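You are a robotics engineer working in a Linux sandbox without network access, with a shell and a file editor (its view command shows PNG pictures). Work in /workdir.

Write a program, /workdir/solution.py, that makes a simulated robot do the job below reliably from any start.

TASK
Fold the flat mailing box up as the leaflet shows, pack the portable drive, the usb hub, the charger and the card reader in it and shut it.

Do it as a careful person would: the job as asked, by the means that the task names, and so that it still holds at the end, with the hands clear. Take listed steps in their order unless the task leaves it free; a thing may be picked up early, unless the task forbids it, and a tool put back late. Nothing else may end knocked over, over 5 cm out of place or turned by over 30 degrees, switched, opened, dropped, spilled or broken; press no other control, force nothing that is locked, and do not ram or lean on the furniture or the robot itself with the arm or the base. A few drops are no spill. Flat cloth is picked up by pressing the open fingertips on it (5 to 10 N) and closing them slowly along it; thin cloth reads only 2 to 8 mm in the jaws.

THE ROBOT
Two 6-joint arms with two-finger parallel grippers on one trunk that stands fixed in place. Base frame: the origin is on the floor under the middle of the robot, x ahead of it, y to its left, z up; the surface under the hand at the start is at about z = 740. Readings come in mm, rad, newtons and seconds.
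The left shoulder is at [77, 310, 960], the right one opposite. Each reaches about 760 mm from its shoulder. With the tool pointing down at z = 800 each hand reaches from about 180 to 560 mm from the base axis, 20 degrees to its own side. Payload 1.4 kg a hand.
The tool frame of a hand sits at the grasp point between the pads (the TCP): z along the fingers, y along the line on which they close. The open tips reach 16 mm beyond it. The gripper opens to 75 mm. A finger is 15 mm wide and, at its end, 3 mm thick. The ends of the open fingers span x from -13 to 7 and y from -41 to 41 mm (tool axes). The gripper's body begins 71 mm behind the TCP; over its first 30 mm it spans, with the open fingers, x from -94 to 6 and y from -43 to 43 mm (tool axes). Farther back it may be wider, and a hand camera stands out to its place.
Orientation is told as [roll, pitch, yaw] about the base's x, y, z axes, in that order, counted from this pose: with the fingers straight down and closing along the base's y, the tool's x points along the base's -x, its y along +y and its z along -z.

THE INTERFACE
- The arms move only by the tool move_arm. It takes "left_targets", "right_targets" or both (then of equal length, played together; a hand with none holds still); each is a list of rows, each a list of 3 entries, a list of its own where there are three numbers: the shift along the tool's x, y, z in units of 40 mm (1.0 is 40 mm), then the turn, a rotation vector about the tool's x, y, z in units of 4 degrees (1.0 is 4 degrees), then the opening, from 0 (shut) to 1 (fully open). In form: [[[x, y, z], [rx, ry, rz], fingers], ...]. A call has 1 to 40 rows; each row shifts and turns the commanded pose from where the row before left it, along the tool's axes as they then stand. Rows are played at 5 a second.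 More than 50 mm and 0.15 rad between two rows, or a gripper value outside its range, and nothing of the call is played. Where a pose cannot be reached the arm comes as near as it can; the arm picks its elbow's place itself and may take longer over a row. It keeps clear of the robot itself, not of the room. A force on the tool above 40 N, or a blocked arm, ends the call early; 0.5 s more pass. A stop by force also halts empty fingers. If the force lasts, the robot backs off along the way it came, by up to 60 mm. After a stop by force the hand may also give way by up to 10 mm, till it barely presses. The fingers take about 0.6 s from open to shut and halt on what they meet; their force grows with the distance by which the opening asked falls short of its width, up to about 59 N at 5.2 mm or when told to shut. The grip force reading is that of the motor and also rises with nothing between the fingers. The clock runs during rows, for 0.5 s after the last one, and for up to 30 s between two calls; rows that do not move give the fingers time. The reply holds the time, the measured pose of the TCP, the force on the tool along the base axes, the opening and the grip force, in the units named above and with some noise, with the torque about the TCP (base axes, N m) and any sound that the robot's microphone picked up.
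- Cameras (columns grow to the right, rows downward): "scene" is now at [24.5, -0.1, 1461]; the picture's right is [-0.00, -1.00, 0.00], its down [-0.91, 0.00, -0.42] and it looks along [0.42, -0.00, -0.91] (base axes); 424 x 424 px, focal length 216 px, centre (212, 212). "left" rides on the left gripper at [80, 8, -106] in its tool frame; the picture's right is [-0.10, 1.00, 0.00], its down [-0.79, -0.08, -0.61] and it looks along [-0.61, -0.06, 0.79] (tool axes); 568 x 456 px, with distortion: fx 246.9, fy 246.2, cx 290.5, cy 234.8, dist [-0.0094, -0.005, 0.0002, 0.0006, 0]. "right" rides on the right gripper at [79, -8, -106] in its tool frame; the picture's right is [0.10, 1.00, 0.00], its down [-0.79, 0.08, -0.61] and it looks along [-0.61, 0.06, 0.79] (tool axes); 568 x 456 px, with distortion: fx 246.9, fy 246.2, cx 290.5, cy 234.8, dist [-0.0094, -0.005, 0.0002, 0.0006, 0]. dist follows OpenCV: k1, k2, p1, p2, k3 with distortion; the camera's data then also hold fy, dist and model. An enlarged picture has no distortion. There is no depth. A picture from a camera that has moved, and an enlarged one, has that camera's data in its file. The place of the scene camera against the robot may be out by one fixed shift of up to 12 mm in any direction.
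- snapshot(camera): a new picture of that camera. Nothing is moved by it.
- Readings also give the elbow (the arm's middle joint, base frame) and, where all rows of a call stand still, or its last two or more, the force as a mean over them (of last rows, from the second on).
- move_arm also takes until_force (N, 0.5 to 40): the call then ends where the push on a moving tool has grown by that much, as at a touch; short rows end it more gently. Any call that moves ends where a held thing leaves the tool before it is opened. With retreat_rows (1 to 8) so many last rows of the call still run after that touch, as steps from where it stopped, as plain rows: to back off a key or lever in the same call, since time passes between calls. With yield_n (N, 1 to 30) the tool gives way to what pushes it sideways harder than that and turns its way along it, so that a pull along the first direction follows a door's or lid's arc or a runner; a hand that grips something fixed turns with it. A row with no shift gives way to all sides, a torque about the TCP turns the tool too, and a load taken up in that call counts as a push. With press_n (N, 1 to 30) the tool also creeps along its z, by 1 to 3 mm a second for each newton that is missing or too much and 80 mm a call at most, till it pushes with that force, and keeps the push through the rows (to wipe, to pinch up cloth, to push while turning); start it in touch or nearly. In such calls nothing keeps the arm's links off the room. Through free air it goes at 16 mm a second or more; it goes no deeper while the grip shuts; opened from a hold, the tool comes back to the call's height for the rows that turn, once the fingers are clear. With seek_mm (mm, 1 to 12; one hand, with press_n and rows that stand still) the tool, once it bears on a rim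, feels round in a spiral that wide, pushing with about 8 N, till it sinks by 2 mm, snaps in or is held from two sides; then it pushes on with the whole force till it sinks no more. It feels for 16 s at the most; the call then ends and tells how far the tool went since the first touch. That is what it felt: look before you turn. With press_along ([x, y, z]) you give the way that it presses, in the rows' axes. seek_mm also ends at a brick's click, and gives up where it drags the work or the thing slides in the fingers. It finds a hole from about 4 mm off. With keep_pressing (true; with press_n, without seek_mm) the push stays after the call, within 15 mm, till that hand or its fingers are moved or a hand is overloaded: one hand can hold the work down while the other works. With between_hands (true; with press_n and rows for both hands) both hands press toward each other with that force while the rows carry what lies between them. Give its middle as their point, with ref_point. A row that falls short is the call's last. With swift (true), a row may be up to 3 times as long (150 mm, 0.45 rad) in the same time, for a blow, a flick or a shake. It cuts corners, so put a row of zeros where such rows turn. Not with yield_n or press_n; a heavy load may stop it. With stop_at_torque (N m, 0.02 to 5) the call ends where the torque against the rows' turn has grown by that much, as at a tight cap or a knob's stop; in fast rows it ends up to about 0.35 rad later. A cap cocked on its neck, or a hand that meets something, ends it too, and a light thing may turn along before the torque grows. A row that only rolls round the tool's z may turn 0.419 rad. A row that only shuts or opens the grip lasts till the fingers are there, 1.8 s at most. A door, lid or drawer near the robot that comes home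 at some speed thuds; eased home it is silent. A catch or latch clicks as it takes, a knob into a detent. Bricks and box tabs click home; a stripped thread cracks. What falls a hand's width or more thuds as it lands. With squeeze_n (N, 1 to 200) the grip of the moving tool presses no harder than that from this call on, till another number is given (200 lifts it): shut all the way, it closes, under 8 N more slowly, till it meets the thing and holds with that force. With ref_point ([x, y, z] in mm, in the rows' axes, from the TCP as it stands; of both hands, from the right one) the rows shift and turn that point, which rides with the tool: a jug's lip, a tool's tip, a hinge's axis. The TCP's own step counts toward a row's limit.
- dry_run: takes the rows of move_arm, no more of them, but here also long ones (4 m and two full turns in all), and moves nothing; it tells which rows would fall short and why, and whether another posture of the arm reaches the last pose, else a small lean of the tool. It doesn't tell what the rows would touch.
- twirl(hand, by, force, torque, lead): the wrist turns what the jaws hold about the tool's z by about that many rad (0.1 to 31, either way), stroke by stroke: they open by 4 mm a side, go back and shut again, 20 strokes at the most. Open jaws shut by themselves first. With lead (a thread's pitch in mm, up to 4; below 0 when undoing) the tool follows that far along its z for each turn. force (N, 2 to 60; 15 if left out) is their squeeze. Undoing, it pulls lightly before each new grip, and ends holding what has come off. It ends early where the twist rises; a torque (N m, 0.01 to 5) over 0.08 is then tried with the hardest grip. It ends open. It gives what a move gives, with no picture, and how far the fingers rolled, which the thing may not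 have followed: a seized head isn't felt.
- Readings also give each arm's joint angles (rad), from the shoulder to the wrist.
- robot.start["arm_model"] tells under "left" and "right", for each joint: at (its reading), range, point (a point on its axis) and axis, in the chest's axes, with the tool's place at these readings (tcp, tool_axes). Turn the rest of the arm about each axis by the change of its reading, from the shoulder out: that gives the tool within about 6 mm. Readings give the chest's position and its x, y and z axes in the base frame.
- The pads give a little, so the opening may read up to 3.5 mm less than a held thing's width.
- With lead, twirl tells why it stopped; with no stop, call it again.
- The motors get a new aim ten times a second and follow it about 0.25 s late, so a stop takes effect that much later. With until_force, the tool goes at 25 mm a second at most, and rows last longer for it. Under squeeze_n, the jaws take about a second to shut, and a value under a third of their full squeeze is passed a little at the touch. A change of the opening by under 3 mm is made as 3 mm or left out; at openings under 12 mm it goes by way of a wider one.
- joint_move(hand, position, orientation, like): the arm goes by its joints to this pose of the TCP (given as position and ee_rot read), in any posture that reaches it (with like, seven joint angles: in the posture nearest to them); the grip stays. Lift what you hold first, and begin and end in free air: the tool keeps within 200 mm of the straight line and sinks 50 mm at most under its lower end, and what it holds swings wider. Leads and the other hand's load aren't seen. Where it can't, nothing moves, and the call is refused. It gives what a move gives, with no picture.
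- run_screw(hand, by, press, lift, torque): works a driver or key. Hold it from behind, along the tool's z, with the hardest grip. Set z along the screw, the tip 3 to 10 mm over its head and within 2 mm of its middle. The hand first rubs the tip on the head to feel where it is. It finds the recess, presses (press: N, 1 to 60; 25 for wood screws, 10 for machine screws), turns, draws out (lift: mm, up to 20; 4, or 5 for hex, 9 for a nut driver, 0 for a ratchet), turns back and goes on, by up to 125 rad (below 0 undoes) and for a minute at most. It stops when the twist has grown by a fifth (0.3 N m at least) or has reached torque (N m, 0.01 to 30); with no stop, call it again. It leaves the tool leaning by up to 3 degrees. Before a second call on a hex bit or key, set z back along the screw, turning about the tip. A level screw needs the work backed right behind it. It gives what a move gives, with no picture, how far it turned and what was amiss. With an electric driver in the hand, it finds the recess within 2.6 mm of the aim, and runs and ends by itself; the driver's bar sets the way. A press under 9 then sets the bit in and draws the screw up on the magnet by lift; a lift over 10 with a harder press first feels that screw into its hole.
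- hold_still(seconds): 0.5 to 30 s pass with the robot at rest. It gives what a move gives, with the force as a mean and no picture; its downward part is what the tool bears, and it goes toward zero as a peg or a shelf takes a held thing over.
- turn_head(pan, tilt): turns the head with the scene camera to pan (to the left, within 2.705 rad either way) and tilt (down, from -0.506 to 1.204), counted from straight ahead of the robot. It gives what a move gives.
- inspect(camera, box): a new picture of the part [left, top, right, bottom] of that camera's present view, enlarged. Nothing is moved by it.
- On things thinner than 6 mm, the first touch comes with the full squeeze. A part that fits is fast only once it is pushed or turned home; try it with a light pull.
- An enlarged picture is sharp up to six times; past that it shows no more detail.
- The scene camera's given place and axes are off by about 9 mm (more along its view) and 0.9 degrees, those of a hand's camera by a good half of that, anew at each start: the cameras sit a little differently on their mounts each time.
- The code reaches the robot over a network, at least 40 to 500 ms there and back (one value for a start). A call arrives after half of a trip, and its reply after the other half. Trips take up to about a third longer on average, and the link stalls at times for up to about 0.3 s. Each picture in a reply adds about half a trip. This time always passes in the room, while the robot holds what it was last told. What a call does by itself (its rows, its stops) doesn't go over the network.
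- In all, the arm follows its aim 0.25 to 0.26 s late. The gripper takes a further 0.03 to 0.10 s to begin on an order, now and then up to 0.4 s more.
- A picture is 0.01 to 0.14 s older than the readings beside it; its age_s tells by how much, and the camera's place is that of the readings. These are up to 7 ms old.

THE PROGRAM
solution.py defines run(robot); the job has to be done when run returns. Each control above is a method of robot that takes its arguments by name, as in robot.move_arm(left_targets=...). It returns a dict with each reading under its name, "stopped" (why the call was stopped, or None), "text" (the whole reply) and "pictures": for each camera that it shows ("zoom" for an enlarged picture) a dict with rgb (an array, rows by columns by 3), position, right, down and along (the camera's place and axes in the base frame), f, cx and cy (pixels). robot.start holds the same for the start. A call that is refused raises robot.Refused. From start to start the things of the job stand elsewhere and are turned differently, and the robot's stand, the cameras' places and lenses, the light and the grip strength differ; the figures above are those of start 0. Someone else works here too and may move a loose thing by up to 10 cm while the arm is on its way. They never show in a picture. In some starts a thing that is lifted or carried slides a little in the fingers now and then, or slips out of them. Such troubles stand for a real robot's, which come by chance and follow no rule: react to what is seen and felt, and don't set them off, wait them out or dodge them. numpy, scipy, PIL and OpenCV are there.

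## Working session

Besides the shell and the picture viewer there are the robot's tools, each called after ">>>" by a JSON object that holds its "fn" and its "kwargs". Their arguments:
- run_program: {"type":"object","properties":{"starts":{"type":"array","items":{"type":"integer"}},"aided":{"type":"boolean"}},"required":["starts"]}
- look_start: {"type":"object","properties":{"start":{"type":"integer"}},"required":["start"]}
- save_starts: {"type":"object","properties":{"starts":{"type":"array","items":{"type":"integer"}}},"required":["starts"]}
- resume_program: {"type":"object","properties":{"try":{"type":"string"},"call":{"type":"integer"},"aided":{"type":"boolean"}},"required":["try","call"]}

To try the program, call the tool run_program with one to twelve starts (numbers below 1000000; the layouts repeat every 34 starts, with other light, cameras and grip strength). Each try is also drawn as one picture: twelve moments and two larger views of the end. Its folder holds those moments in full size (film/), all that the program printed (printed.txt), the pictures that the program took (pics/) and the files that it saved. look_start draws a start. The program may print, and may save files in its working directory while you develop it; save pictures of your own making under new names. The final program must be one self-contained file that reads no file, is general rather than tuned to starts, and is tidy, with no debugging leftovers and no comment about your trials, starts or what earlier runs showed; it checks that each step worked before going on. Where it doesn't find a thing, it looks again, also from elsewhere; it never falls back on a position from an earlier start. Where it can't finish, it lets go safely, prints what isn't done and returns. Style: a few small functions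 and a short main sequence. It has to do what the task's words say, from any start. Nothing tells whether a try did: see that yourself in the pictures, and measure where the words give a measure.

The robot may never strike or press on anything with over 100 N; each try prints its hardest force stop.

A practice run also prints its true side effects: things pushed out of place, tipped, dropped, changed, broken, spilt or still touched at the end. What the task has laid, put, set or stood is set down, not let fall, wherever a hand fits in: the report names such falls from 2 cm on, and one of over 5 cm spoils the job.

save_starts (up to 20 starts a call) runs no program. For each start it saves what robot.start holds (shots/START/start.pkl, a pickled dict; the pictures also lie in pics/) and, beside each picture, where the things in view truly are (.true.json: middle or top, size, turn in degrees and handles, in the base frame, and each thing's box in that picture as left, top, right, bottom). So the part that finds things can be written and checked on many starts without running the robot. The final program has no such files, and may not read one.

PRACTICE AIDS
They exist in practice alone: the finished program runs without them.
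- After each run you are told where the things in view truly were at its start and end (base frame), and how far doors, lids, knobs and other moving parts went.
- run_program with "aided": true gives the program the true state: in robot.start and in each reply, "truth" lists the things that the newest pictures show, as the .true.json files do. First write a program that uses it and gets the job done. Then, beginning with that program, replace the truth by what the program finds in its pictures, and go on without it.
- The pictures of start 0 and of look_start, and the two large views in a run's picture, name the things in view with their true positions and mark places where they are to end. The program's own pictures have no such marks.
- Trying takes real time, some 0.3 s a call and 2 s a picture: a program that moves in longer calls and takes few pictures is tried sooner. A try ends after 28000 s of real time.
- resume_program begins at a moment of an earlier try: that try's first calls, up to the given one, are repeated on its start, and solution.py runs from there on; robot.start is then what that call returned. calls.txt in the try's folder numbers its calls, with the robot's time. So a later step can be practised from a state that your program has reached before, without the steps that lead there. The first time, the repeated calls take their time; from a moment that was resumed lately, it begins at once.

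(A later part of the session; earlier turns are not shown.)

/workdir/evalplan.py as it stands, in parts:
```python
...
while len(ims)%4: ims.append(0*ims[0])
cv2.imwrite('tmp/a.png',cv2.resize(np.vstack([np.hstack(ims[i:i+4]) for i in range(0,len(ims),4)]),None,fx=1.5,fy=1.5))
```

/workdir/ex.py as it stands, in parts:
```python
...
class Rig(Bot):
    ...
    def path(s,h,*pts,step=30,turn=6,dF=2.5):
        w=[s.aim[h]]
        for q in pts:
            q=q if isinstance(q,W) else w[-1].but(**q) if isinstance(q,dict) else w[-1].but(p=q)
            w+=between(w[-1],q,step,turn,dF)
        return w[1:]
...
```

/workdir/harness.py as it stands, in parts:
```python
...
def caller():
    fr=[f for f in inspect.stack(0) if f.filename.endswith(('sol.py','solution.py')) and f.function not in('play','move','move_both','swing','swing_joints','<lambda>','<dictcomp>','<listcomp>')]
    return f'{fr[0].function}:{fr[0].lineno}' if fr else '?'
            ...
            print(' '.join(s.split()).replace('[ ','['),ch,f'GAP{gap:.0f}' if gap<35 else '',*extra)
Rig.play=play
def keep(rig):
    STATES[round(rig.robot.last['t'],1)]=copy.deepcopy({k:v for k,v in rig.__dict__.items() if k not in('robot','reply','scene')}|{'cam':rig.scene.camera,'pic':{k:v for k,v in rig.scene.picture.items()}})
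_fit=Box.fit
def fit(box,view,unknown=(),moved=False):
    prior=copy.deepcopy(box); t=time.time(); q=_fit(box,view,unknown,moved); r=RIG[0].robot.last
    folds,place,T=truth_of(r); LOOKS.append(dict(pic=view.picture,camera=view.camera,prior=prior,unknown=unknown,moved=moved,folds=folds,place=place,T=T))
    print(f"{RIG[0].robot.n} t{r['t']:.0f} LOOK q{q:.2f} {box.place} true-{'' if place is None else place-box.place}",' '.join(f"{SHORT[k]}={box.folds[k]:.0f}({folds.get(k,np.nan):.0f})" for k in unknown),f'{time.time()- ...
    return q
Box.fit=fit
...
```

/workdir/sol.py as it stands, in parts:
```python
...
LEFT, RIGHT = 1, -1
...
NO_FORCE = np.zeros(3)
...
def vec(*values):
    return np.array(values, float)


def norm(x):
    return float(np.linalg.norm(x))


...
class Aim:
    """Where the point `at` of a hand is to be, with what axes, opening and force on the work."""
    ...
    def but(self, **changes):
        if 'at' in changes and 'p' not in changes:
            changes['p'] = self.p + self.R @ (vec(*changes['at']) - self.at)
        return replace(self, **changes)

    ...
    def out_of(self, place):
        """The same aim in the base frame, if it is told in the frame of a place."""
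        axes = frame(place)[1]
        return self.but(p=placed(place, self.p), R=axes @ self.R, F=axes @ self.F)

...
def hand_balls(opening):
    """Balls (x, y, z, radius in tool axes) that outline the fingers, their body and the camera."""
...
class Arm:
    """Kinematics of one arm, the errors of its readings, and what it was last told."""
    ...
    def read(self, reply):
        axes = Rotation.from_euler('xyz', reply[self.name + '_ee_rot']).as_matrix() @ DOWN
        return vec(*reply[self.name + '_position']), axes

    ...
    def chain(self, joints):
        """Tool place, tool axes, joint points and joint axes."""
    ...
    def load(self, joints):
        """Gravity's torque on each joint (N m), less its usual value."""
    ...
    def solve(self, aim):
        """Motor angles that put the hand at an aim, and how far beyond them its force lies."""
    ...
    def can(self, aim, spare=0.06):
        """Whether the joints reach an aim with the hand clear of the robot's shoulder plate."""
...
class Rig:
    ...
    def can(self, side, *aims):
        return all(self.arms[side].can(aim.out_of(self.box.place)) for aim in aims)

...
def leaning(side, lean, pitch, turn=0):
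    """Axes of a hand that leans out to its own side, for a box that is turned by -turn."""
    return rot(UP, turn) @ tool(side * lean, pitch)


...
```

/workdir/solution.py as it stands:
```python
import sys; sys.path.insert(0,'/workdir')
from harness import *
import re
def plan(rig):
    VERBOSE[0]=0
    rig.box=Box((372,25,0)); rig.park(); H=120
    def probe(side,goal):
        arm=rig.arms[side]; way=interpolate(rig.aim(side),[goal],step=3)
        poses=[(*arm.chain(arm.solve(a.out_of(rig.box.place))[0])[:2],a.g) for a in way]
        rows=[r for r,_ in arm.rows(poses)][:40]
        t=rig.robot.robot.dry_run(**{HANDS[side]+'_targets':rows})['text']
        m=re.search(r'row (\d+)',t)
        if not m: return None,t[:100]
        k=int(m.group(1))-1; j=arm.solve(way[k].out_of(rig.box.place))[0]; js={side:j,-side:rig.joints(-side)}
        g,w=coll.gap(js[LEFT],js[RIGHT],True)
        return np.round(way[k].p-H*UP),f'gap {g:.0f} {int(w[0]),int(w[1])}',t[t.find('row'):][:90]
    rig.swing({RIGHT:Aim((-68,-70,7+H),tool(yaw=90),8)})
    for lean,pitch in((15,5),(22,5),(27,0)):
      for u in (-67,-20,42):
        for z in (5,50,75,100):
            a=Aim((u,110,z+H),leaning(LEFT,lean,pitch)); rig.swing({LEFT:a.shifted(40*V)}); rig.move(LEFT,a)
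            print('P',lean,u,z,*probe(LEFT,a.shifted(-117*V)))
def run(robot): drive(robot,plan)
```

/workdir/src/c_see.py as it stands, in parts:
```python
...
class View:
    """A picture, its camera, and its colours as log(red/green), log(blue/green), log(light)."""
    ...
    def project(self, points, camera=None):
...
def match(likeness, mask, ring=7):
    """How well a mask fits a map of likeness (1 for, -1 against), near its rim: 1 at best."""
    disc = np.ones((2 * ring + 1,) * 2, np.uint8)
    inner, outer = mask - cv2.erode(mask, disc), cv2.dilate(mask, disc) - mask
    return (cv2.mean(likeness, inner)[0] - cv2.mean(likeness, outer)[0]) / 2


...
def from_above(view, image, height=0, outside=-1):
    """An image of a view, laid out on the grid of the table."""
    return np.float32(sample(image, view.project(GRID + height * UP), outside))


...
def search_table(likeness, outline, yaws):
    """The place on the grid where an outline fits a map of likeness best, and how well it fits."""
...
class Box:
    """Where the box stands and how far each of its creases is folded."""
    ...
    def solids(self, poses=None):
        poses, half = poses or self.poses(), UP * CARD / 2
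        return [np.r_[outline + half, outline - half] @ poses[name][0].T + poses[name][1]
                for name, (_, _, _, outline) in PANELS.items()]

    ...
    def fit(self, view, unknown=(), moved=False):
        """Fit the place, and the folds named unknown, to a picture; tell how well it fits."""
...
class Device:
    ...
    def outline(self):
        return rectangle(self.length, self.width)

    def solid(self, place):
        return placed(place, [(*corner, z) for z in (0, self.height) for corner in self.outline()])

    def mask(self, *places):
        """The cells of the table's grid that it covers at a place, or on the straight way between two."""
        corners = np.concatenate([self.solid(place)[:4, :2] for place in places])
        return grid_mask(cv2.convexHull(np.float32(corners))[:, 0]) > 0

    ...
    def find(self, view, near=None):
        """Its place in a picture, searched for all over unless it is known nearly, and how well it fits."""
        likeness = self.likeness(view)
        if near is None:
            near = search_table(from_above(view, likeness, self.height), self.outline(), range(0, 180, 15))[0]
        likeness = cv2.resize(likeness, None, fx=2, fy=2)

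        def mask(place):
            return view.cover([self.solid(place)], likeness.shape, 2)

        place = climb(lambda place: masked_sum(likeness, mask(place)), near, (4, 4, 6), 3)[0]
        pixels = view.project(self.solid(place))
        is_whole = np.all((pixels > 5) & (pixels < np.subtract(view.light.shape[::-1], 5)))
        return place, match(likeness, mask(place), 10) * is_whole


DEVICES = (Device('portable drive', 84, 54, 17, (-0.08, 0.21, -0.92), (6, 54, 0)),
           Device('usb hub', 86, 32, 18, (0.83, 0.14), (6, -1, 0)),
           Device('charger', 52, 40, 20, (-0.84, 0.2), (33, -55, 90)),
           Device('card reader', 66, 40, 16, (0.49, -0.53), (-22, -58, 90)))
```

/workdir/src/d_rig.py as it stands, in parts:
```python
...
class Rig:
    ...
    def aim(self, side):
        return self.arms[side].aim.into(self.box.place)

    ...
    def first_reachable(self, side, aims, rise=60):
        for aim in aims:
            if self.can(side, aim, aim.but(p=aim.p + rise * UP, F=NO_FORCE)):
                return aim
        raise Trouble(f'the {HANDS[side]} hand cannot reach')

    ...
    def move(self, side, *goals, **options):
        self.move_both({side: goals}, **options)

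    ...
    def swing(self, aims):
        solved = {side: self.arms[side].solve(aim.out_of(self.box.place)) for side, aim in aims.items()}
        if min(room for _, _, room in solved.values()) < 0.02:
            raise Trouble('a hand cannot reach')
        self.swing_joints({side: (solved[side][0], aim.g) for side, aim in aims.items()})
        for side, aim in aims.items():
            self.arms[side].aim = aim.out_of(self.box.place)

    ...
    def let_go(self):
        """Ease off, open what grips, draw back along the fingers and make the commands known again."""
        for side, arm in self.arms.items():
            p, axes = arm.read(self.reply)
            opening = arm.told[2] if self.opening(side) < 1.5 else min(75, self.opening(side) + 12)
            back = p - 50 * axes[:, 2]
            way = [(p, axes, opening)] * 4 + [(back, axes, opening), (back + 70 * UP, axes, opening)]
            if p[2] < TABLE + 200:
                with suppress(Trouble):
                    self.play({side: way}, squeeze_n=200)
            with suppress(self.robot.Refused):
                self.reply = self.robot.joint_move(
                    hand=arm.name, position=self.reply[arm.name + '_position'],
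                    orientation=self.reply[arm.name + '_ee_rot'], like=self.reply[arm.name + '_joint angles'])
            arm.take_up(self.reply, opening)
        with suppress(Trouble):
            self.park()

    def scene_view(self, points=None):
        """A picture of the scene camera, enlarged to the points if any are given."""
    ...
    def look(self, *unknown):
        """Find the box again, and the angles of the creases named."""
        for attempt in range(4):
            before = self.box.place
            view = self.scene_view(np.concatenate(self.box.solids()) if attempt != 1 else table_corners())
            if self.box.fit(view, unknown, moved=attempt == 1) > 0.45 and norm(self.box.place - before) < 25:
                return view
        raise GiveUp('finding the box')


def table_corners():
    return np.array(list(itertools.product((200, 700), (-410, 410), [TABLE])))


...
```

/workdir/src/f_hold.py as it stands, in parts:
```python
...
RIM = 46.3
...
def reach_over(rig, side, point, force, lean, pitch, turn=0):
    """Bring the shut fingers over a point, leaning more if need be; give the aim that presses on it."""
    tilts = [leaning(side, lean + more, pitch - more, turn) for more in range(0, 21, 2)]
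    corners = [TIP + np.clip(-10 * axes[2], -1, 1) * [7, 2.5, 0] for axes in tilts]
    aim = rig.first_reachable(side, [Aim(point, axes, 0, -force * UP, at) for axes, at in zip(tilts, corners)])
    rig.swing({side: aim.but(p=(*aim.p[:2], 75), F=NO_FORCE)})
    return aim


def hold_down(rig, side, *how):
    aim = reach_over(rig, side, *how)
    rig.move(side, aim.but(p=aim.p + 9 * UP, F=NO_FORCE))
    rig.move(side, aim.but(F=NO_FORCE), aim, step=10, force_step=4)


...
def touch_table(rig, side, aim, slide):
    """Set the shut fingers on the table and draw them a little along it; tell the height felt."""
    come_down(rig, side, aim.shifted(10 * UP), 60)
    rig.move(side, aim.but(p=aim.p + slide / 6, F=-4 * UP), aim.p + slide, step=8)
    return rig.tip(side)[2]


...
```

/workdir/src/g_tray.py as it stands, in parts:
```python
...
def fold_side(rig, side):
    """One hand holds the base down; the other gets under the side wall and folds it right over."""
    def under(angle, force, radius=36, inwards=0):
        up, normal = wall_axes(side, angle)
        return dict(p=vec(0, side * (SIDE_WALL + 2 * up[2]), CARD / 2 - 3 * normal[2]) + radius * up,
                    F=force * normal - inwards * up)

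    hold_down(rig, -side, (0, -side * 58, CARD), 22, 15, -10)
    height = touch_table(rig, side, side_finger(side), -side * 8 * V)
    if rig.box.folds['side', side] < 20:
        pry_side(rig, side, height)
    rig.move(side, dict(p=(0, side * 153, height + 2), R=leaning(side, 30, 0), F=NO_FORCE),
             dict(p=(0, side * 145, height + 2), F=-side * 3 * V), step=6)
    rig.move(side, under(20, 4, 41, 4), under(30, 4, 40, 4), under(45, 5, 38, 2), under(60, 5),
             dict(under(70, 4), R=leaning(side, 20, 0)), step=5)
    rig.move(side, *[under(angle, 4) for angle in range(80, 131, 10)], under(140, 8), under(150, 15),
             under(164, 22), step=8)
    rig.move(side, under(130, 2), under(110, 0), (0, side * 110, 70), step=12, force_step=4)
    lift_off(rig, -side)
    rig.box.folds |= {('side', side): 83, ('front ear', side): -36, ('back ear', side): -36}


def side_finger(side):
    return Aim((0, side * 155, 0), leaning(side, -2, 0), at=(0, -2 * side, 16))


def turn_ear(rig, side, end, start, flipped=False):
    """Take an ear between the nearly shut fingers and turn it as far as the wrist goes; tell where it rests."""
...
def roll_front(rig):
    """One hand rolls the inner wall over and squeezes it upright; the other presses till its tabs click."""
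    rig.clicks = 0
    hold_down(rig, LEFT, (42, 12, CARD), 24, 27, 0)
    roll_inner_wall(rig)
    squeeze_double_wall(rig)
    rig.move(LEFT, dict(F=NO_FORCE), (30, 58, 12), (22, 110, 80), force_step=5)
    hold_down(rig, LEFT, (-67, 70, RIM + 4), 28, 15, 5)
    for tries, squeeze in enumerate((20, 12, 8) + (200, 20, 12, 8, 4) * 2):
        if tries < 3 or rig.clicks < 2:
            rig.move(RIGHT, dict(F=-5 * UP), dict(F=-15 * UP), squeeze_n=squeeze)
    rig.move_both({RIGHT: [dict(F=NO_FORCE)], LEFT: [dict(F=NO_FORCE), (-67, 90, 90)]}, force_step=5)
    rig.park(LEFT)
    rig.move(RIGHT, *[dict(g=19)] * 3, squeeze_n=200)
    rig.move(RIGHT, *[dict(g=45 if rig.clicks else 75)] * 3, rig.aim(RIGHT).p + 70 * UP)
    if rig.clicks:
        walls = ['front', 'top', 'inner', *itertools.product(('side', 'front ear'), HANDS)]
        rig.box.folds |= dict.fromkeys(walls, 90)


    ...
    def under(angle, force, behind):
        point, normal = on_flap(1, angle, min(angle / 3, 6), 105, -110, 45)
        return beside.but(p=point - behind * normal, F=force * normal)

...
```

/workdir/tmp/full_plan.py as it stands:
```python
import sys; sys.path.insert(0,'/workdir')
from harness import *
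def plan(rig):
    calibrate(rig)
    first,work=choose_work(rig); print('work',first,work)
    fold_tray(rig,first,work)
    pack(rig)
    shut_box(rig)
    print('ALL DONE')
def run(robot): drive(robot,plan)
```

```bash
cd /workdir && grep "^P" runs/078_start0/trace.txt | cut -c1-75
```

```text
P 15 -67 5 [-67.  44.   5.] gap -3 (4, 7) row 22, 23, 24, 27, 29, 31, 34, 3
P 15 -67 50 [-67.  53.  50.] gap 22 (4, 7) row 19, 22, 23, 24, 27, 29, 31, 
P 15 -67 75 [-67.  74.  75.] gap 36 (4, 30) row 12, 15, 16, 17, 19, 22, 23,
P 15 -67 100 [-67.  77. 100.] gap 39 (4, 30) row 11, 12, 15, 16, 17, 19, 22
P 15 -20 5 [-20.  17.   5.] gap 4 (15, 9) row 31, 34, 37, 38 (row 31: the a
P 15 -20 50 [-20.  23.  50.] gap 14 (15, 30) row 29, 31, 34, 37, 38 (row 29
P 15 -20 75 [-20.  65.  75.] gap 42 (16, 7) row 15, 16, 17, 19, 22, 23, 24,
P 15 -20 100 [-20.  65. 100.] gap 36 (16, 7) row 15, 16, 17, 19, 22, 23, 24
P 15 42 5 [42. -1.  5.] gap -9 (15, 7) row 37, 38 (row 37: the arm would me
P 15 42 50 [42. 29. 50.] gap 25 (15, 30) row 27, 29, 31, 34, 37, 38 (row 27
P 15 42 75 [42. 29. 75.] gap 25 (15, 30) row 27, 29, 31, 34, 37, 38 (row 27
P 15 42 100 [ 42.  26. 100.] gap 21 (15, 29) row 28, 31, 34, 37, 38 (row 28
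P 22 -67 5 [-67.  29.   5.] gap -6 (4, 7) row 27, 29, 31, 34, 37, 38 (row 2
P 22 -67 50 [-67.  44.  50.] gap 23 (4, 7) row 22, 23, 24, 27, 29, 31, 34, 
P 22 -67 75 [-67.  62.  75.] gap 35 (16, 8) row 16, 17, 19, 22, 23, 24, 27,
P 22 -67 100 [-67.  65. 100.] gap 32 (16, 8) row 15, 16, 17, 19, 22, 23, 24
P 22 -20 5 [-20.  -1.   5.] gap -1 (15, 9) row 37, 38 (row 37: the arm woul
P 22 -20 50 [-20.  29.  50.] gap 28 (17, 7) row 27, 29 (row 27: the arm wou
P 22 -20 75 [-20.  53.  75.] gap 32 (16, 7) row 19, 22, 23, 24, 27, 29, 31,
P 22 -20 100 [-20.  53. 100.] gap 25 (16, 7) row 19, 22, 23, 24, 27, 29, 31
P 22 42 5 None every row is in reach
P 22 42 50 [42.  8. 50.] gap 20 (15, 30) row 34, 37, 38 (row 34: the arm wo
P 22 42 75 [42.  8. 75.] gap 19 (15, 30) row 34, 37, 38 (row 34: the arm wo
P 22 42 100 [ 42.  -1. 100.] gap 10 (15, 29) row 37, 38 (row 37: the arm wo
P 27 -67 5 [-67.   8.   5.] gap -17 (4, 7) row 34, 37, 38 (row 34: the arm 
P 27 -67 50 [-67.  41.  50.] gap 29 (4, 7) row 23, 24, 27, 29, 31, 34, 37, 
P 27 -67 75 [-67.  53.  75.] gap 27 (16, 8) row 19, 22, 23, 24, 27, 29, 31,
P 27 -67 100 [-67.  59. 100.] gap 26 (16, 8) row 17, 19, 22, 23, 24, 27, 29
P 27 -20 5 [-20.  -1.   5.] gap 0 (4, 7) row 37, 38 (row 37: the arm would 
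P 27 -20 50 [-20.  29.  50.] gap 28 (17, 7) row 27, 29, 31, 34, 37, 38 (row
P 27 -20 75 [-20.  53.  75.] gap 31 (16, 7) row 19, 22, 23, 24, 27, 29, 31,
P 27 -20 100 [-20.  53. 100.] gap 25 (16, 7) row 19, 22, 23, 24, 27, 29, 31
P 27 42 5 None every row is in reach
P 27 42 50 [42. -1. 50.] gap 17 (15, 30) row 37, 38 (row 37: the arm would 
P 27 42 75 [42. -1. 75.] gap 12 (15, 30) row 37, 38 (row 37: the arm would 
P 27 42 100 [ 42.  -4. 100.] gap 11 (15, 29) row 38 (row 38: the arm would 
```

```bash
cd /workdir && cp tmp/full_plan.py solution.py && cat > tmp/t.py <<'E'
from harness import *
S=pickle.load(open('runs/077_start3/rigs.pkl','rb')); st=S[sorted(S)[-1]]
arm=st['arms'][LEFT]; place=vec(340.4,3.2,23.2)
for lean in (10,15,20,25,30):
  for pitch in (0,5,10,15):
    a=Aim((0,155,2),leaning(LEFT,lean,pitch),at=(0,-2,16)).out_of(place)
    j,_,room=arm.solve(a); p,ax=arm.chain(j)[:2]; b=hand_balls(0); P=p+b[:,:3]@ax.T
    print(lean,pitch,arm.can(a),round(room,2),'cam',P[-2], 'tcp',p)
E
PYTHONPATH=. python3 tmp/t.py; grep -n "SHOULDER_PLATE\|meet the robot" -r runs/*/printed.txt runs/*/trace.txt | cut -c1-220 | head -20
```

```text
runs/018_start0/printed.txt:37:TEXT ["left hand out of reach, approached as far as the arm can: row 7 (row 7: the arm would meet the robot's body; short by 6.0 mm and 0.0 rad)", "left joints allow a turn about the tool's
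runs/018_start0/printed.txt:49:TEXT ["right hand out of reach, approached as far as the arm can: row 6 (row 6: the arm would meet the robot's body; short by 13.0 mm and 0.0 rad)", "right joints allow a turn about the too
runs/019_start0/printed.txt:1:90 0 0 0 (220, "right hand would fall short: row 2 (row 2: the arm would meet the robot's body; short by 12.0 mm and 0.0 rad; no clear posture reaches the last pose f")
runs/019_start0/printed.txt:2:90 0 0 50 (220, "right hand would fall short: row 2 (row 2: the arm would meet the robot's body; short by 7.0 mm and 0.0 rad; no clear posture reaches the last pose fr")
runs/019_start0/printed.txt:3:90 0 10 0 (240, "right hand would fall short: row 2 (row 2: the arm would meet the robot's body; short by 4.0 mm and 0.0 rad; no clear posture reaches the last pose fr")
runs/019_start0/printed.txt:4:90 0 10 50 (230, "right hand would fall short: row 2 (row 2: the arm would meet the robot's body; short by 12.0 mm and 0.0 rad; no clear posture reaches the last pose f")
runs/019_start0/printed.txt:5:90 0 20 0 (250, "right hand would fall short: row 2 (row 2: the arm would meet the robot's body; short by 5.0 mm and 0.0 rad; no clear posture reaches the last pose fr")
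runs/019_start0/printed.txt:6:90 0 20 50 (250, "right hand would fall short: row 2 (row 2: the arm would meet the robot's body; short by 5.0 mm and 0.0 rad; no clear posture reaches the last pose fr")
runs/019_start0/printed.txt:7:0 0 0 0 (160, "right hand would fall short: row 2 (row 2: the arm would meet the robot's body; short by 14.0 mm and 0.0 rad; no clear posture reaches the last pose f")
runs/019_start0/printed.txt:8:0 0 0 50 (160, "right hand would fall short: row 2 (row 2: the arm would meet the robot's body; short by 13.0 mm and 0.0 rad; no clear posture reaches the last pose f")
runs/019_start0/printed.txt:9:0 -20 0 0 (300, "right hand would fall short: row 2 (row 2: the arm would meet the robot's body; short by 11.0 mm and 0.0 rad; no clear posture reaches the last pose f")
runs/019_start0/printed.txt:10:0 -20 0 50 (190, "right hand would fall short: row 2 (row 2: the arm would meet the robot's body; short by 8.0 mm and 0.0 rad; no clear posture reaches the last pose fr")
runs/019_start0/printed.txt:11:45 0 0 0 (210, "right hand would fall short: row 2 (row 2: the arm would meet the robot's body; short by 4.0 mm and 0.0 rad; no clear posture reaches the last pose fr")
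runs/019_start0/printed.txt:12:45 0 0 50 (200, "right hand would fall short: row 2 (row 2: the arm would meet the robot's body; short by 11.0 mm and 0.0 rad; no clear posture reaches the last pose f")
runs/019_start0/printed.txt:13:45 -20 0 0 (260, "right hand would fall short: row 2 (row 2: the arm would meet the robot's body; short by 7.0 mm and 0.0 rad; no clear posture reaches the last pose fr")
runs/019_start0/printed.txt:14:45 -20 0 50 (220, "right hand would fall short: row 2 (row 2: the arm would meet the robot's body; short by 10.0 mm and 0.0 rad; no clear posture reaches the last pose f")
runs/021_start0/printed.txt:33:TEXT ["right hand out of reach, approached as far as the arm can: row 2 (row 2: the arm would meet the robot's body; short by 5.0 mm and 0.0 rad)"]
runs/021_start0/printed.txt:39:TEXT ["right hand out of reach, approached as far as the arm can: row 4 (row 4: the arm would meet the robot's body; short by 3.0 mm and 0.035 rad)"]
runs/022_start0/printed.txt:6:TEXT ["right hand out of reach, approached as far as the arm can: row 2 (row 2: the arm would meet the robot's body; short by 5.0 mm and 0.0 rad)"]
runs/022_start0/printed.txt:12:TEXT ["right hand out of reach, approached as far as the arm can: row 5 (row 5: the arm would meet the robot's body; short by 4.0 mm and 0.105 rad)"]Traceback (most recent call last):
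  File "/workdir/tmp/t.py", line 1, in <module>
    from harness import *
  File "/workdir/harness.py", line 4, in <module>
    import numpy as np, sol, coll
  File "/workdir/sol.py", line 12, in <module>
    import cv2
ModuleNotFoundError: No module named 'cv2'
```

```bash
cd /workdir && cat > rp.sh <<'E'
#!/bin/bash
cd /workdir; cp "$1" _t.py; shift; python3 _t.py "$@"; rm -f _t.py
E
chmod +x rp.sh; ./rp.sh tmp/t.py; cut -c1-40 runs/019_start0/printed.txt
```

```text
10 0 False 0.6 cam [190.5 130.7 863.6] tcp [279.4 139.8 761.6]
10 5 True 0.67 cam [199.7 136.9 869.2] tcp [280.6 141.2 760.4]
10 10 True 0.74 cam [209.4 143.2 873.9] tcp [281.6 142.5 759.1]
10 15 True 0.82 cam [219.5 149.3 877.6] tcp [282.4 143.7 757.7]
15 0 False 0.53 cam [186.4 140.8 861.1] tcp [279.1 141.7 762.1]
15 5 True 0.6 cam [195.4 147.5 866.5] tcp [280.2 143.1 760.8]
15 10 True 0.68 cam [204.9 154.1 871. ] tcp [281.2 144.3 759.3]
15 15 True 0.76 cam [214.8 160.6 874.6] tcp [282.  145.4 757.8]
20 0 False 0.47 cam [182.3 150.7 857.6] tcp [278.6 143.7 762.4]
20 5 False 0.54 cam [191.1 157.9 862.7] tcp [279.8 145.  760.9]
20 10 True 0.62 cam [200.4 164.8 867. ] tcp [280.7 146.2 759.4]
20 15 True 0.71 cam [210.2 171.6 870.5] tcp [281.6 147.2 757.8]
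25 0 False 0.41 cam [178.3 160.3 853.2] tcp [278.  145.7 762.4]
25 5 False 0.49 cam [186.9 167.9 858. ] tcp [279.2 147.  760.9]
25 10 True 0.57 cam [196.1 175.2 862.1] tcp [280.1 148.1 759.2]
25 15 True 0.66 cam [205.7 182.2 865.3] tcp [281.  149.  757.5]
30 0 False 0.36 cam [174.4 169.5 847.9] tcp [277.3 147.8 762.2]
30 5 False 0.44 cam [182.8 177.5 852.4] tcp [278.4 148.9 760.6]
30 10 False 0.53 cam [191.8 185.2 856.2] tcp [279.4 149.9 758.9]
30 15 True 0.62 cam [201.4 192.4 859.2] tcp [280.3 150.7 757.1]
90 0 0 0 (220, "right hand would fall sh
90 0 0 50 (220, "right hand would fall s
90 0 10 0 (240, "right hand would fall s
90 0 10 50 (230, "right hand would fall 
90 0 20 0 (250, "right hand would fall s
90 0 20 50 (250, "right hand would fall 
0 0 0 0 (160, "right hand would fall sho
0 0 0 50 (160, "right hand would fall sh
0 -20 0 0 (300, "right hand would fall s
0 -20 0 50 (190, "right hand would fall 
45 0 0 0 (210, "right hand would fall sh
45 0 0 50 (200, "right hand would fall s
45 -20 0 0 (260, "right hand would fall 
45 -20 0 50 (220, "right hand would fall
edge z1.0 r [  -2.7 -141.1    1.5] lag [
32 r [  -2.3 -137.8   17.6] lag [ 2.3 -2
rel r [  -3.3 -155.3   10.2] lag [3.3 0.
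under r [  -3.1 -142.2    3.5] lag [ 3.1
60 r [  -2.4 -133.2   28.4] lag [ 2.4 11
over r [ -0.7 -75.5  21.2] lag [0.7 4.1 
rel r [   0.4 -110.7   60. ] lag [-0.4  
edge z-0.0 l [ -1.4 141.2   0.1] lag [ 1
32 l [ -1.6 138.9  12.3] lag [ 1.6  0.9 
rel l [ -0.1 155.4  12.6] lag [ 0.1 -0.7
under l [  1.  143.    2.8] lag [-1.   1
60 l [  3.6 101.7  44.5] lag [ -3.6  19.
over l [ 7.4 53.4  4.6] lag [-7.4 18.  1
rel l [ -2.6 112.   58. ] lag [ 2.6 -2. 
ear l [-35.3  90.3  25.1] lag [ 0.7 -7.7
rel l [-35.2  67.3  65.3] lag [ 0.5 -1.2
ear l [28.6 90.8 22.9] lag [ 6.1 -8.2  4
rel l [35.1 65.8 66.2] lag [-0.4  0.3 -1
ear r [ -60.9 -103.    26.3] lag [26.2 2
rel r [-30.9 -70.8  68.5] lag [-3.8  4.7
ear r [ 41.7 -97.3  28.5] lag [-7.  14.7
rel r [ 35.8 -68.3  63.8] lag [-1.1  2.2
```

```bash
cd /workdir && python3 - <<'E'
def sub(p,a,b):
    s=open(p).read(); assert s.count(a)==1,(p,a,s.count(a)); open(p,'w').write(s.replace(a,b))
sub('src/g_tray.py','''    rig.move(side, dict(p=(0, side * 153, height + 2), R=leaning(side, 30, 0), F=NO_FORCE),
             dict(p=(0, side * 145, height + 2), F=-side * 3 * V), step=6)
    rig.move(side, under(20, 4, 41, 4), under(30, 4, 40, 4), under(45, 5, 38, 2), under(60, 5),
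             dict(under(70, 4), R=leaning(side, 20, 0)), step=5)''','''    low = rig.first_reachable(side, (finger.but(p=(0, side * 155, height + 2 + pitch / 10), R=leaning(side, 30, pitch))
                                     for pitch in range(0, 26, 5)))
    rig.move(side, low, dict(p=low.p - side * 10 * V, F=-side * 3 * V), step=6)
    rig.move(side, under(20, 4, 41, 4), under(30, 4, 40, 4), under(45, 5, 38, 2), under(60, 5),
             dict(under(70, 4), R=leaning(side, 20, 0)), step=5)''')
sub('src/g_tray.py','''    height = touch_table(rig, side, side_finger(side), -side * 8 * V)
''','''    finger = Aim((0, side * 155, 0), leaning(side, -2, 0), at=(0, -2 * side, 16))
    height = touch_table(rig, side, finger, -side * 8 * V)
''')
sub('src/g_tray.py','''def side_finger(side):
    return Aim((0, side * 155, 0), leaning(side, -2, 0), at=(0, -2 * side, 16))


''','')
sub('src/g_tray.py',"hold_down(rig, LEFT, (-67, 70, RIM + 4), 28, 15, 5)","hold_down(rig, LEFT, (-67, 73, RIM + 4), 28, 24, 5)")
sub('src/f_hold.py',"rig.swing({side: aim.but(p=(*aim.p[:2], 75), F=NO_FORCE)})","rig.swing({side: aim.but(p=(*aim.p[:2], 70), F=NO_FORCE)})")
sub('src/d_rig.py','''            opening = arm.told[2] if self.opening(side) < 1.5 else min(75, self.opening(side) + 12)
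''','''            width = self.opening(side)
            opening = arm.told[2] if width < 1.5 else 75 if width < 20 else min(75, width + 12)
''')
sub('src/d_rig.py','''        for attempt in range(4):
            before = self.box.place
            view = self.scene_view(np.concatenate(self.box.solids()) if attempt != 1 else table_corners())
            if self.box.fit(view, unknown, moved=attempt == 1) > 0.45 and norm(self.box.place - before) < 25:
                return view
''','''        for wide in (False, True, False, False):
            before = Box(self.box.place, self.box.folds)
            view = self.scene_view(table_corners() if wide else np.concatenate(self.box.solids()))
            if self.box.fit(view, unknown, wide) < 0.45:
                self.box.place = before.place
                self.box.folds |= before.folds
            elif norm(self.box.place - before.place) < 25:
                return view
''')
sub('src/c_see.py','''        likeness = self.likeness(view)
        if near is None:
            near = search_table(from_above(view, likeness, self.height), self.outline(), range(0, 180, 15))[0]
        likeness = cv2.resize(likeness, None, fx=2, fy=2)
''','''        likeness, start = self.likeness(view), near
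        if near is None:
            start = search_table(from_above(view, likeness, self.height), self.outline(), range(0, 180, 15))[0]
        likeness = cv2.resize(likeness, None, fx=2, fy=2)
''')
sub('src/c_see.py',"mask(place)), near, (4, 4, 6), 3)[0]","mask(place)), start, (4, 4, 6), 3)[0]")
sub('src/c_see.py',"match(likeness, mask(place), 10) * is_whole","match(likeness, mask(place), 10) * (is_whole or near is not None)")
sub('harness.py','''Rig.play=play
''','''Rig.play=play
_commands=Arm.commands
def commands(arm,way):
    if DRY:
        bad=[a for a in way if not arm.can(a,0.0)]
        if bad: print('PLATE',caller(),arm.name,len(bad),bad[0].p)
    return _commands(arm,way)
Arm.commands=commands
''')
sub('harness.py',"'<dictcomp>','<listcomp>')]","'<dictcomp>','<listcomp>','commands')]")
E
./build.sh; (python3 dry.py first 2>&1 | grep -v "^[0-9]" > tmp/d1.txt &  python3 dry.py 339,-50,5 339,25,-5 339,25,5 2>&1 | grep -v "^[0-9]" > tmp/d2.txt &  python3 dry.py 339,-50,-5 351,0,0 372,25,0  2>&1 | grep -v "^[0-9]" > tmp/d3.txt; wait); cat tmp/d[123].txt; nproc
python3 - <<'E'
import pickle,sys,cv2
sys.path.insert(0,'/workdir')
from harness import *
F=pickle.load(open('runs/077_start5/finds.pkl','rb')); n,pic,cam,near,p,q=F[0]
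v=View(pic); v.camera=cam; d=DEVICES[1]; print(d.find(v,near))
im=pic['rgb'][...,::-1].copy()
for x in v.project(d.solid(p)): cv2.circle(im,tuple(int(k) for k in x),2,(0,255,0),-1)
cv2.imwrite('tmp/a.png',im)
E
```

```text
1711 sol.py
-- 0 [350. -32.   0.] -1
-- 1 [379.  31.  -3.] 1
-- 2 [ 443. -112.    8.] -1
-- 3 [348.   3.  24.] 1
-- 4 [389. -38. -12.] -1
-- 5 [388. -51.  -8.] -1
-- 6 [384. -73.  14.] 1
-- 7 [ 451. -150.    5.] -1
-- 8 [381. -24.   7.] 1
-- 9 [419.  22. -30.] -1
-- 10 [ 342. -123.   27.] -1
-- 11 [454.   2. -26.] -1
-- 12 [356. -35.  25.] 1
-- 13 [476. -56. -23.] -1
-- 14 [426. -61. -14.] -1
-- 15 [317.  21. -13.] -1
-- 16 [451. -26.  26.] 1
-- 17 [449.  10.   4.] 1
-- 18 [451.  35.  20.] 1
-- 19 [327. -24.   0.] -1
-- [339. -50.   5.]
PLATE touch_table:975 right 2 [ 197.1 -168.   740. ]
PLATE raise_front:1151 right 7 [ 196.7 -163.3  740. ]
PLATE raise_front:1152 right 2 [ 196.6 -159.8  741.4]
-- [339.  25.  -5.]
PLATE touch_table:975 right 2 [178.8 -66.6 740. ]
PLATE raise_front:1151 right 7 [179.2 -61.8 740. ]
PLATE raise_front:1152 right 2 [179.6 -58.4 741.4]
PLATE come_down:969 right 1 [182.4 -31.6 800.8]
-- [339.  25.   5.]
PLATE touch_table:975 right 2 [197.1 -93.  740. ]
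PLATE raise_front:1151 right 7 [196.7 -88.3 740. ]
PLATE raise_front:1152 right 2 [196.6 -84.8 741.4]
-- [339. -50.  -5.]
PLATE touch_table:975 right 2 [ 178.8 -141.6  740. ]
PLATE raise_front:1151 right 7 [ 179.2 -136.8  740. ]
PLATE raise_front:1152 right 2 [ 179.6 -133.4  741.4]
PLATE come_down:969 right 1 [ 182.4 -106.6  800.8]
-- [351.   0.   0.]
PLATE touch_table:975 right 2 [ 199.4 -105.2  740. ]
PLATE raise_front:1151 right 7 [ 199.4 -100.4  740. ]
PLATE raise_front:1152 right 2 [199.5 -97.  741.4]
-- [372.  25.   0.]
PLATE touch_table:975 right 2 [220.4 -80.2 740. ]
PLATE raise_front:1151 right 7 [220.4 -75.4 740. ]
PLATE raise_front:1152 right 2 [220.5 -72.  741.4]
2Traceback (most recent call last):
  File "<stdin>", line 5, in <module>
  File "/workdir/harness.py", line 100, in find
    p,q=_find(d,view,near); rig=RIG[0]; folds,place,T=truth_of(rig.robot.last); e=''
                                                               ^^^^^^^^^
AttributeError: 'NoneType' object has no attribute 'robot'
```

View /workdir/tmp/a.png

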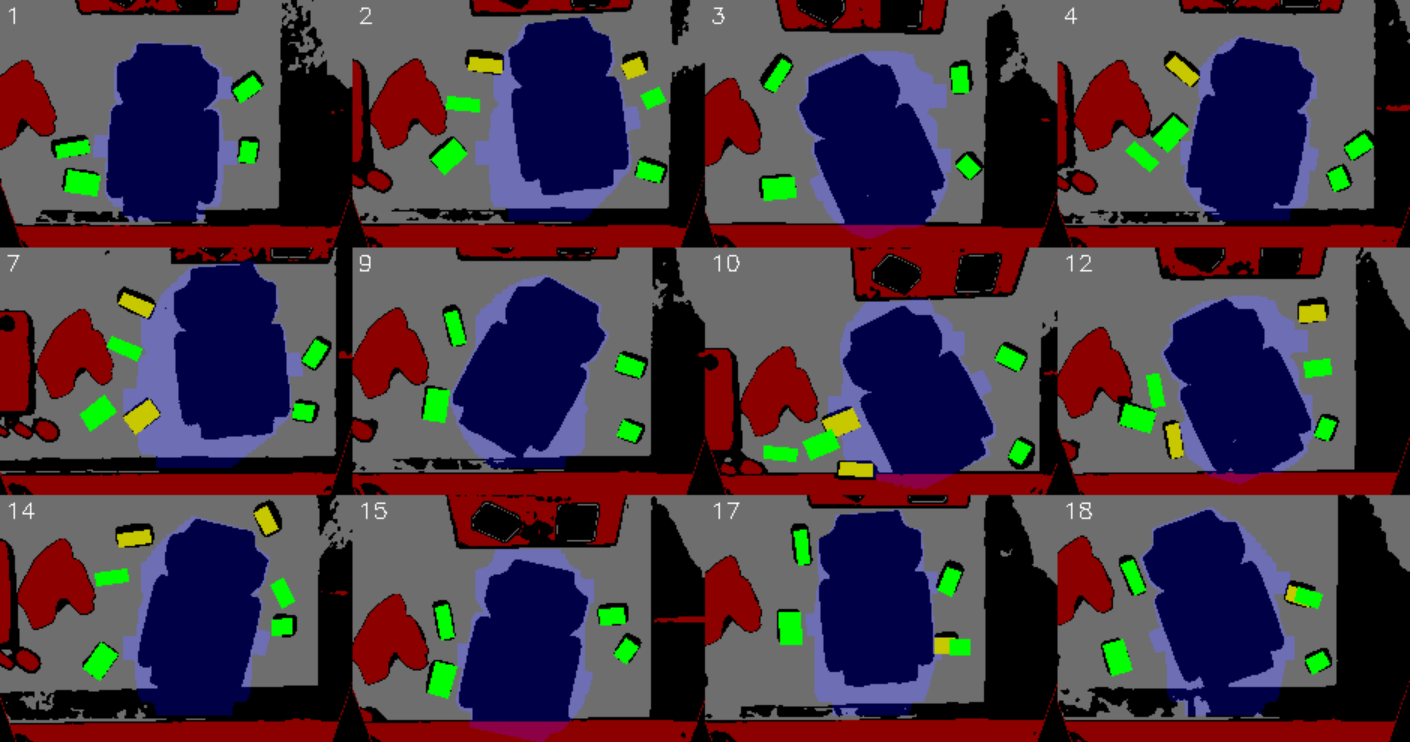

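```bash
cd /workdir && python3 - <<'E'
import pickle,sys,cv2
sys.path.insert(0,'/workdir')
from sol import *
F=pickle.load(open('runs/077_start5/finds.pkl','rb')); n,pic,cam,near,p,q=F[0]
v=View(pic); v.camera=cam; d=DEVICES[1]; print(d.find(v,near))
im=pic['rgb'][...,::-1].copy()
for x in v.project(d.solid(p)): cv2.circle(im,tuple(int(k) for k in x),2,(0,255,0),-1)
cv2.imwrite('tmp/a.png',im)
E
grep -h "LOOK" runs/077_start[159]/trace.txt | cut -c1-150 | grep -v "true-\[.*\]  [0-9.]*s$"
```

```text
(array([667.5, 143. ,  24. ]), 0.6641780735211926)
159 t272 LOOK q0.82 [379.1  25.4  -3.2] true-[0.9 5.6 0.2] LS=83(82) LFE=-36(-35) LBE=-34(-35) 0.8s
177 t322 LOOK q0.84 [379.1  25.7  -3.2] true-[0.9 5.3 0.2] RS=84(84) RFE=-38(-37) RBE=-36(nan) 0.7s
205 t404 LOOK q0.83 [378.9  26.4  -3. ] true-[0.1 5.6 0. ] LFE=81(80) LBE=89(92) LS=78(77) 1.0s
232 t482 LOOK q0.78 [378.9  25.7  -2.9] true-[ 0.1  7.3 -0.1] RFE=83(82) RBE=90(nan) RS=78(76) 1.2s
250 t520 LOOK q0.86 [377.9  27.2  -6.5] true-[-0.9  6.8 -0.5] FW=46(nan) 0.5s
316 t626 LOOK q0.00 [811.8  25.8   0.1] true-[-536.8 -491.8 -108.1] FW=52(88) 0.4s
317 t626 LOOK q0.13 [849.5 -10.2 -13.4] true-[-574.5 -455.8  -94.6] FW=45(88) 0.3s
195 t313 LOOK q0.82 [387.9 -63.6  -7.5] true-[ 0.1 12.6 -0.5] RS=83(82) RFE=-36(-36) RBE=-34(-36) 0.7s
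293 t495 LOOK q0.83 [372.8 -53.8   0.1] true-[ 0.2 12.8 -0.1] LS=82(nan) LFE=-32(-31) LBE=-30(nan) 0.8s
357 t634 LOOK q0.82 [372.8 -55.    0.1] true-[ 0.2 13.  -0.1] LFE=82(nan) LBE=90(nan) LS=78(78) 0.8s
384 t712 LOOK q0.78 [372.2 -56.8   0.1] true-[-0.2 13.8 -0.1] RFE=80(80) RBE=91(94) RS=78(77) 1.0s
402 t748 LOOK q0.85 [369.2 -53.5  -3.3] true-[-1.2 13.5  0.3] FW=45(nan) 0.5s
453 t826 LOOK q0.00 [825.2 -53.5  -3.3] true-[-541.2 -417.5 -105.7] FW=52(88) 0.4s
454 t826 LOOK q0.14 [857.2 -86.2 -10.8] true-[-573.2 -384.8  -98.2] FW=56(88) 0.3s
170 t276 LOOK q0.88 [414.4  23.5 -29.2] true-[ 3.6 -2.5 -0.8] RS=4(0) RFE=5(nan) RBE=-1(0) 0.7s
186 t321 LOOK q0.87 [415.1  24.  -29.2] true-[ 3.9 -2.   0.2] RS=81(nan) RFE=-36(nan) RBE=-34(-36) 0.4s
212 t385 LOOK q0.84 [375.8  25.5  -0.6] true-[ 4.2 -1.5 -0.4] LS=82(82) LFE=-34(-33) LBE=-32(-33) 0.8s
240 t465 LOOK q0.83 [375.5  24.5  -0.8] true-[ 4.5 -1.5 -0.2] LFE=82(80) LBE=90(nan) LS=78(77) 0.9s
267 t542 LOOK q0.80 [375.   23.   -0.8] true-[ 4.  -1.  -0.2] RFE=82(80) RBE=89(nan) RS=80(78) 0.9s
285 t579 LOOK q0.85 [373.2  24.5  -4.3] true-[ 3.8  0.5 -0.7] FW=46(nan) 0.6s
329 t650 LOOK q0.00 [853.2  24.5  -4.3] true-[-573.2 -472.5  -96.8] FW=52(88) 0.3s
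330 t650 LOOK q0.21 [920.5  68.8   7.1] true-[-640.5 -516.8 -108.2] FW=12(88) 0.6s
```

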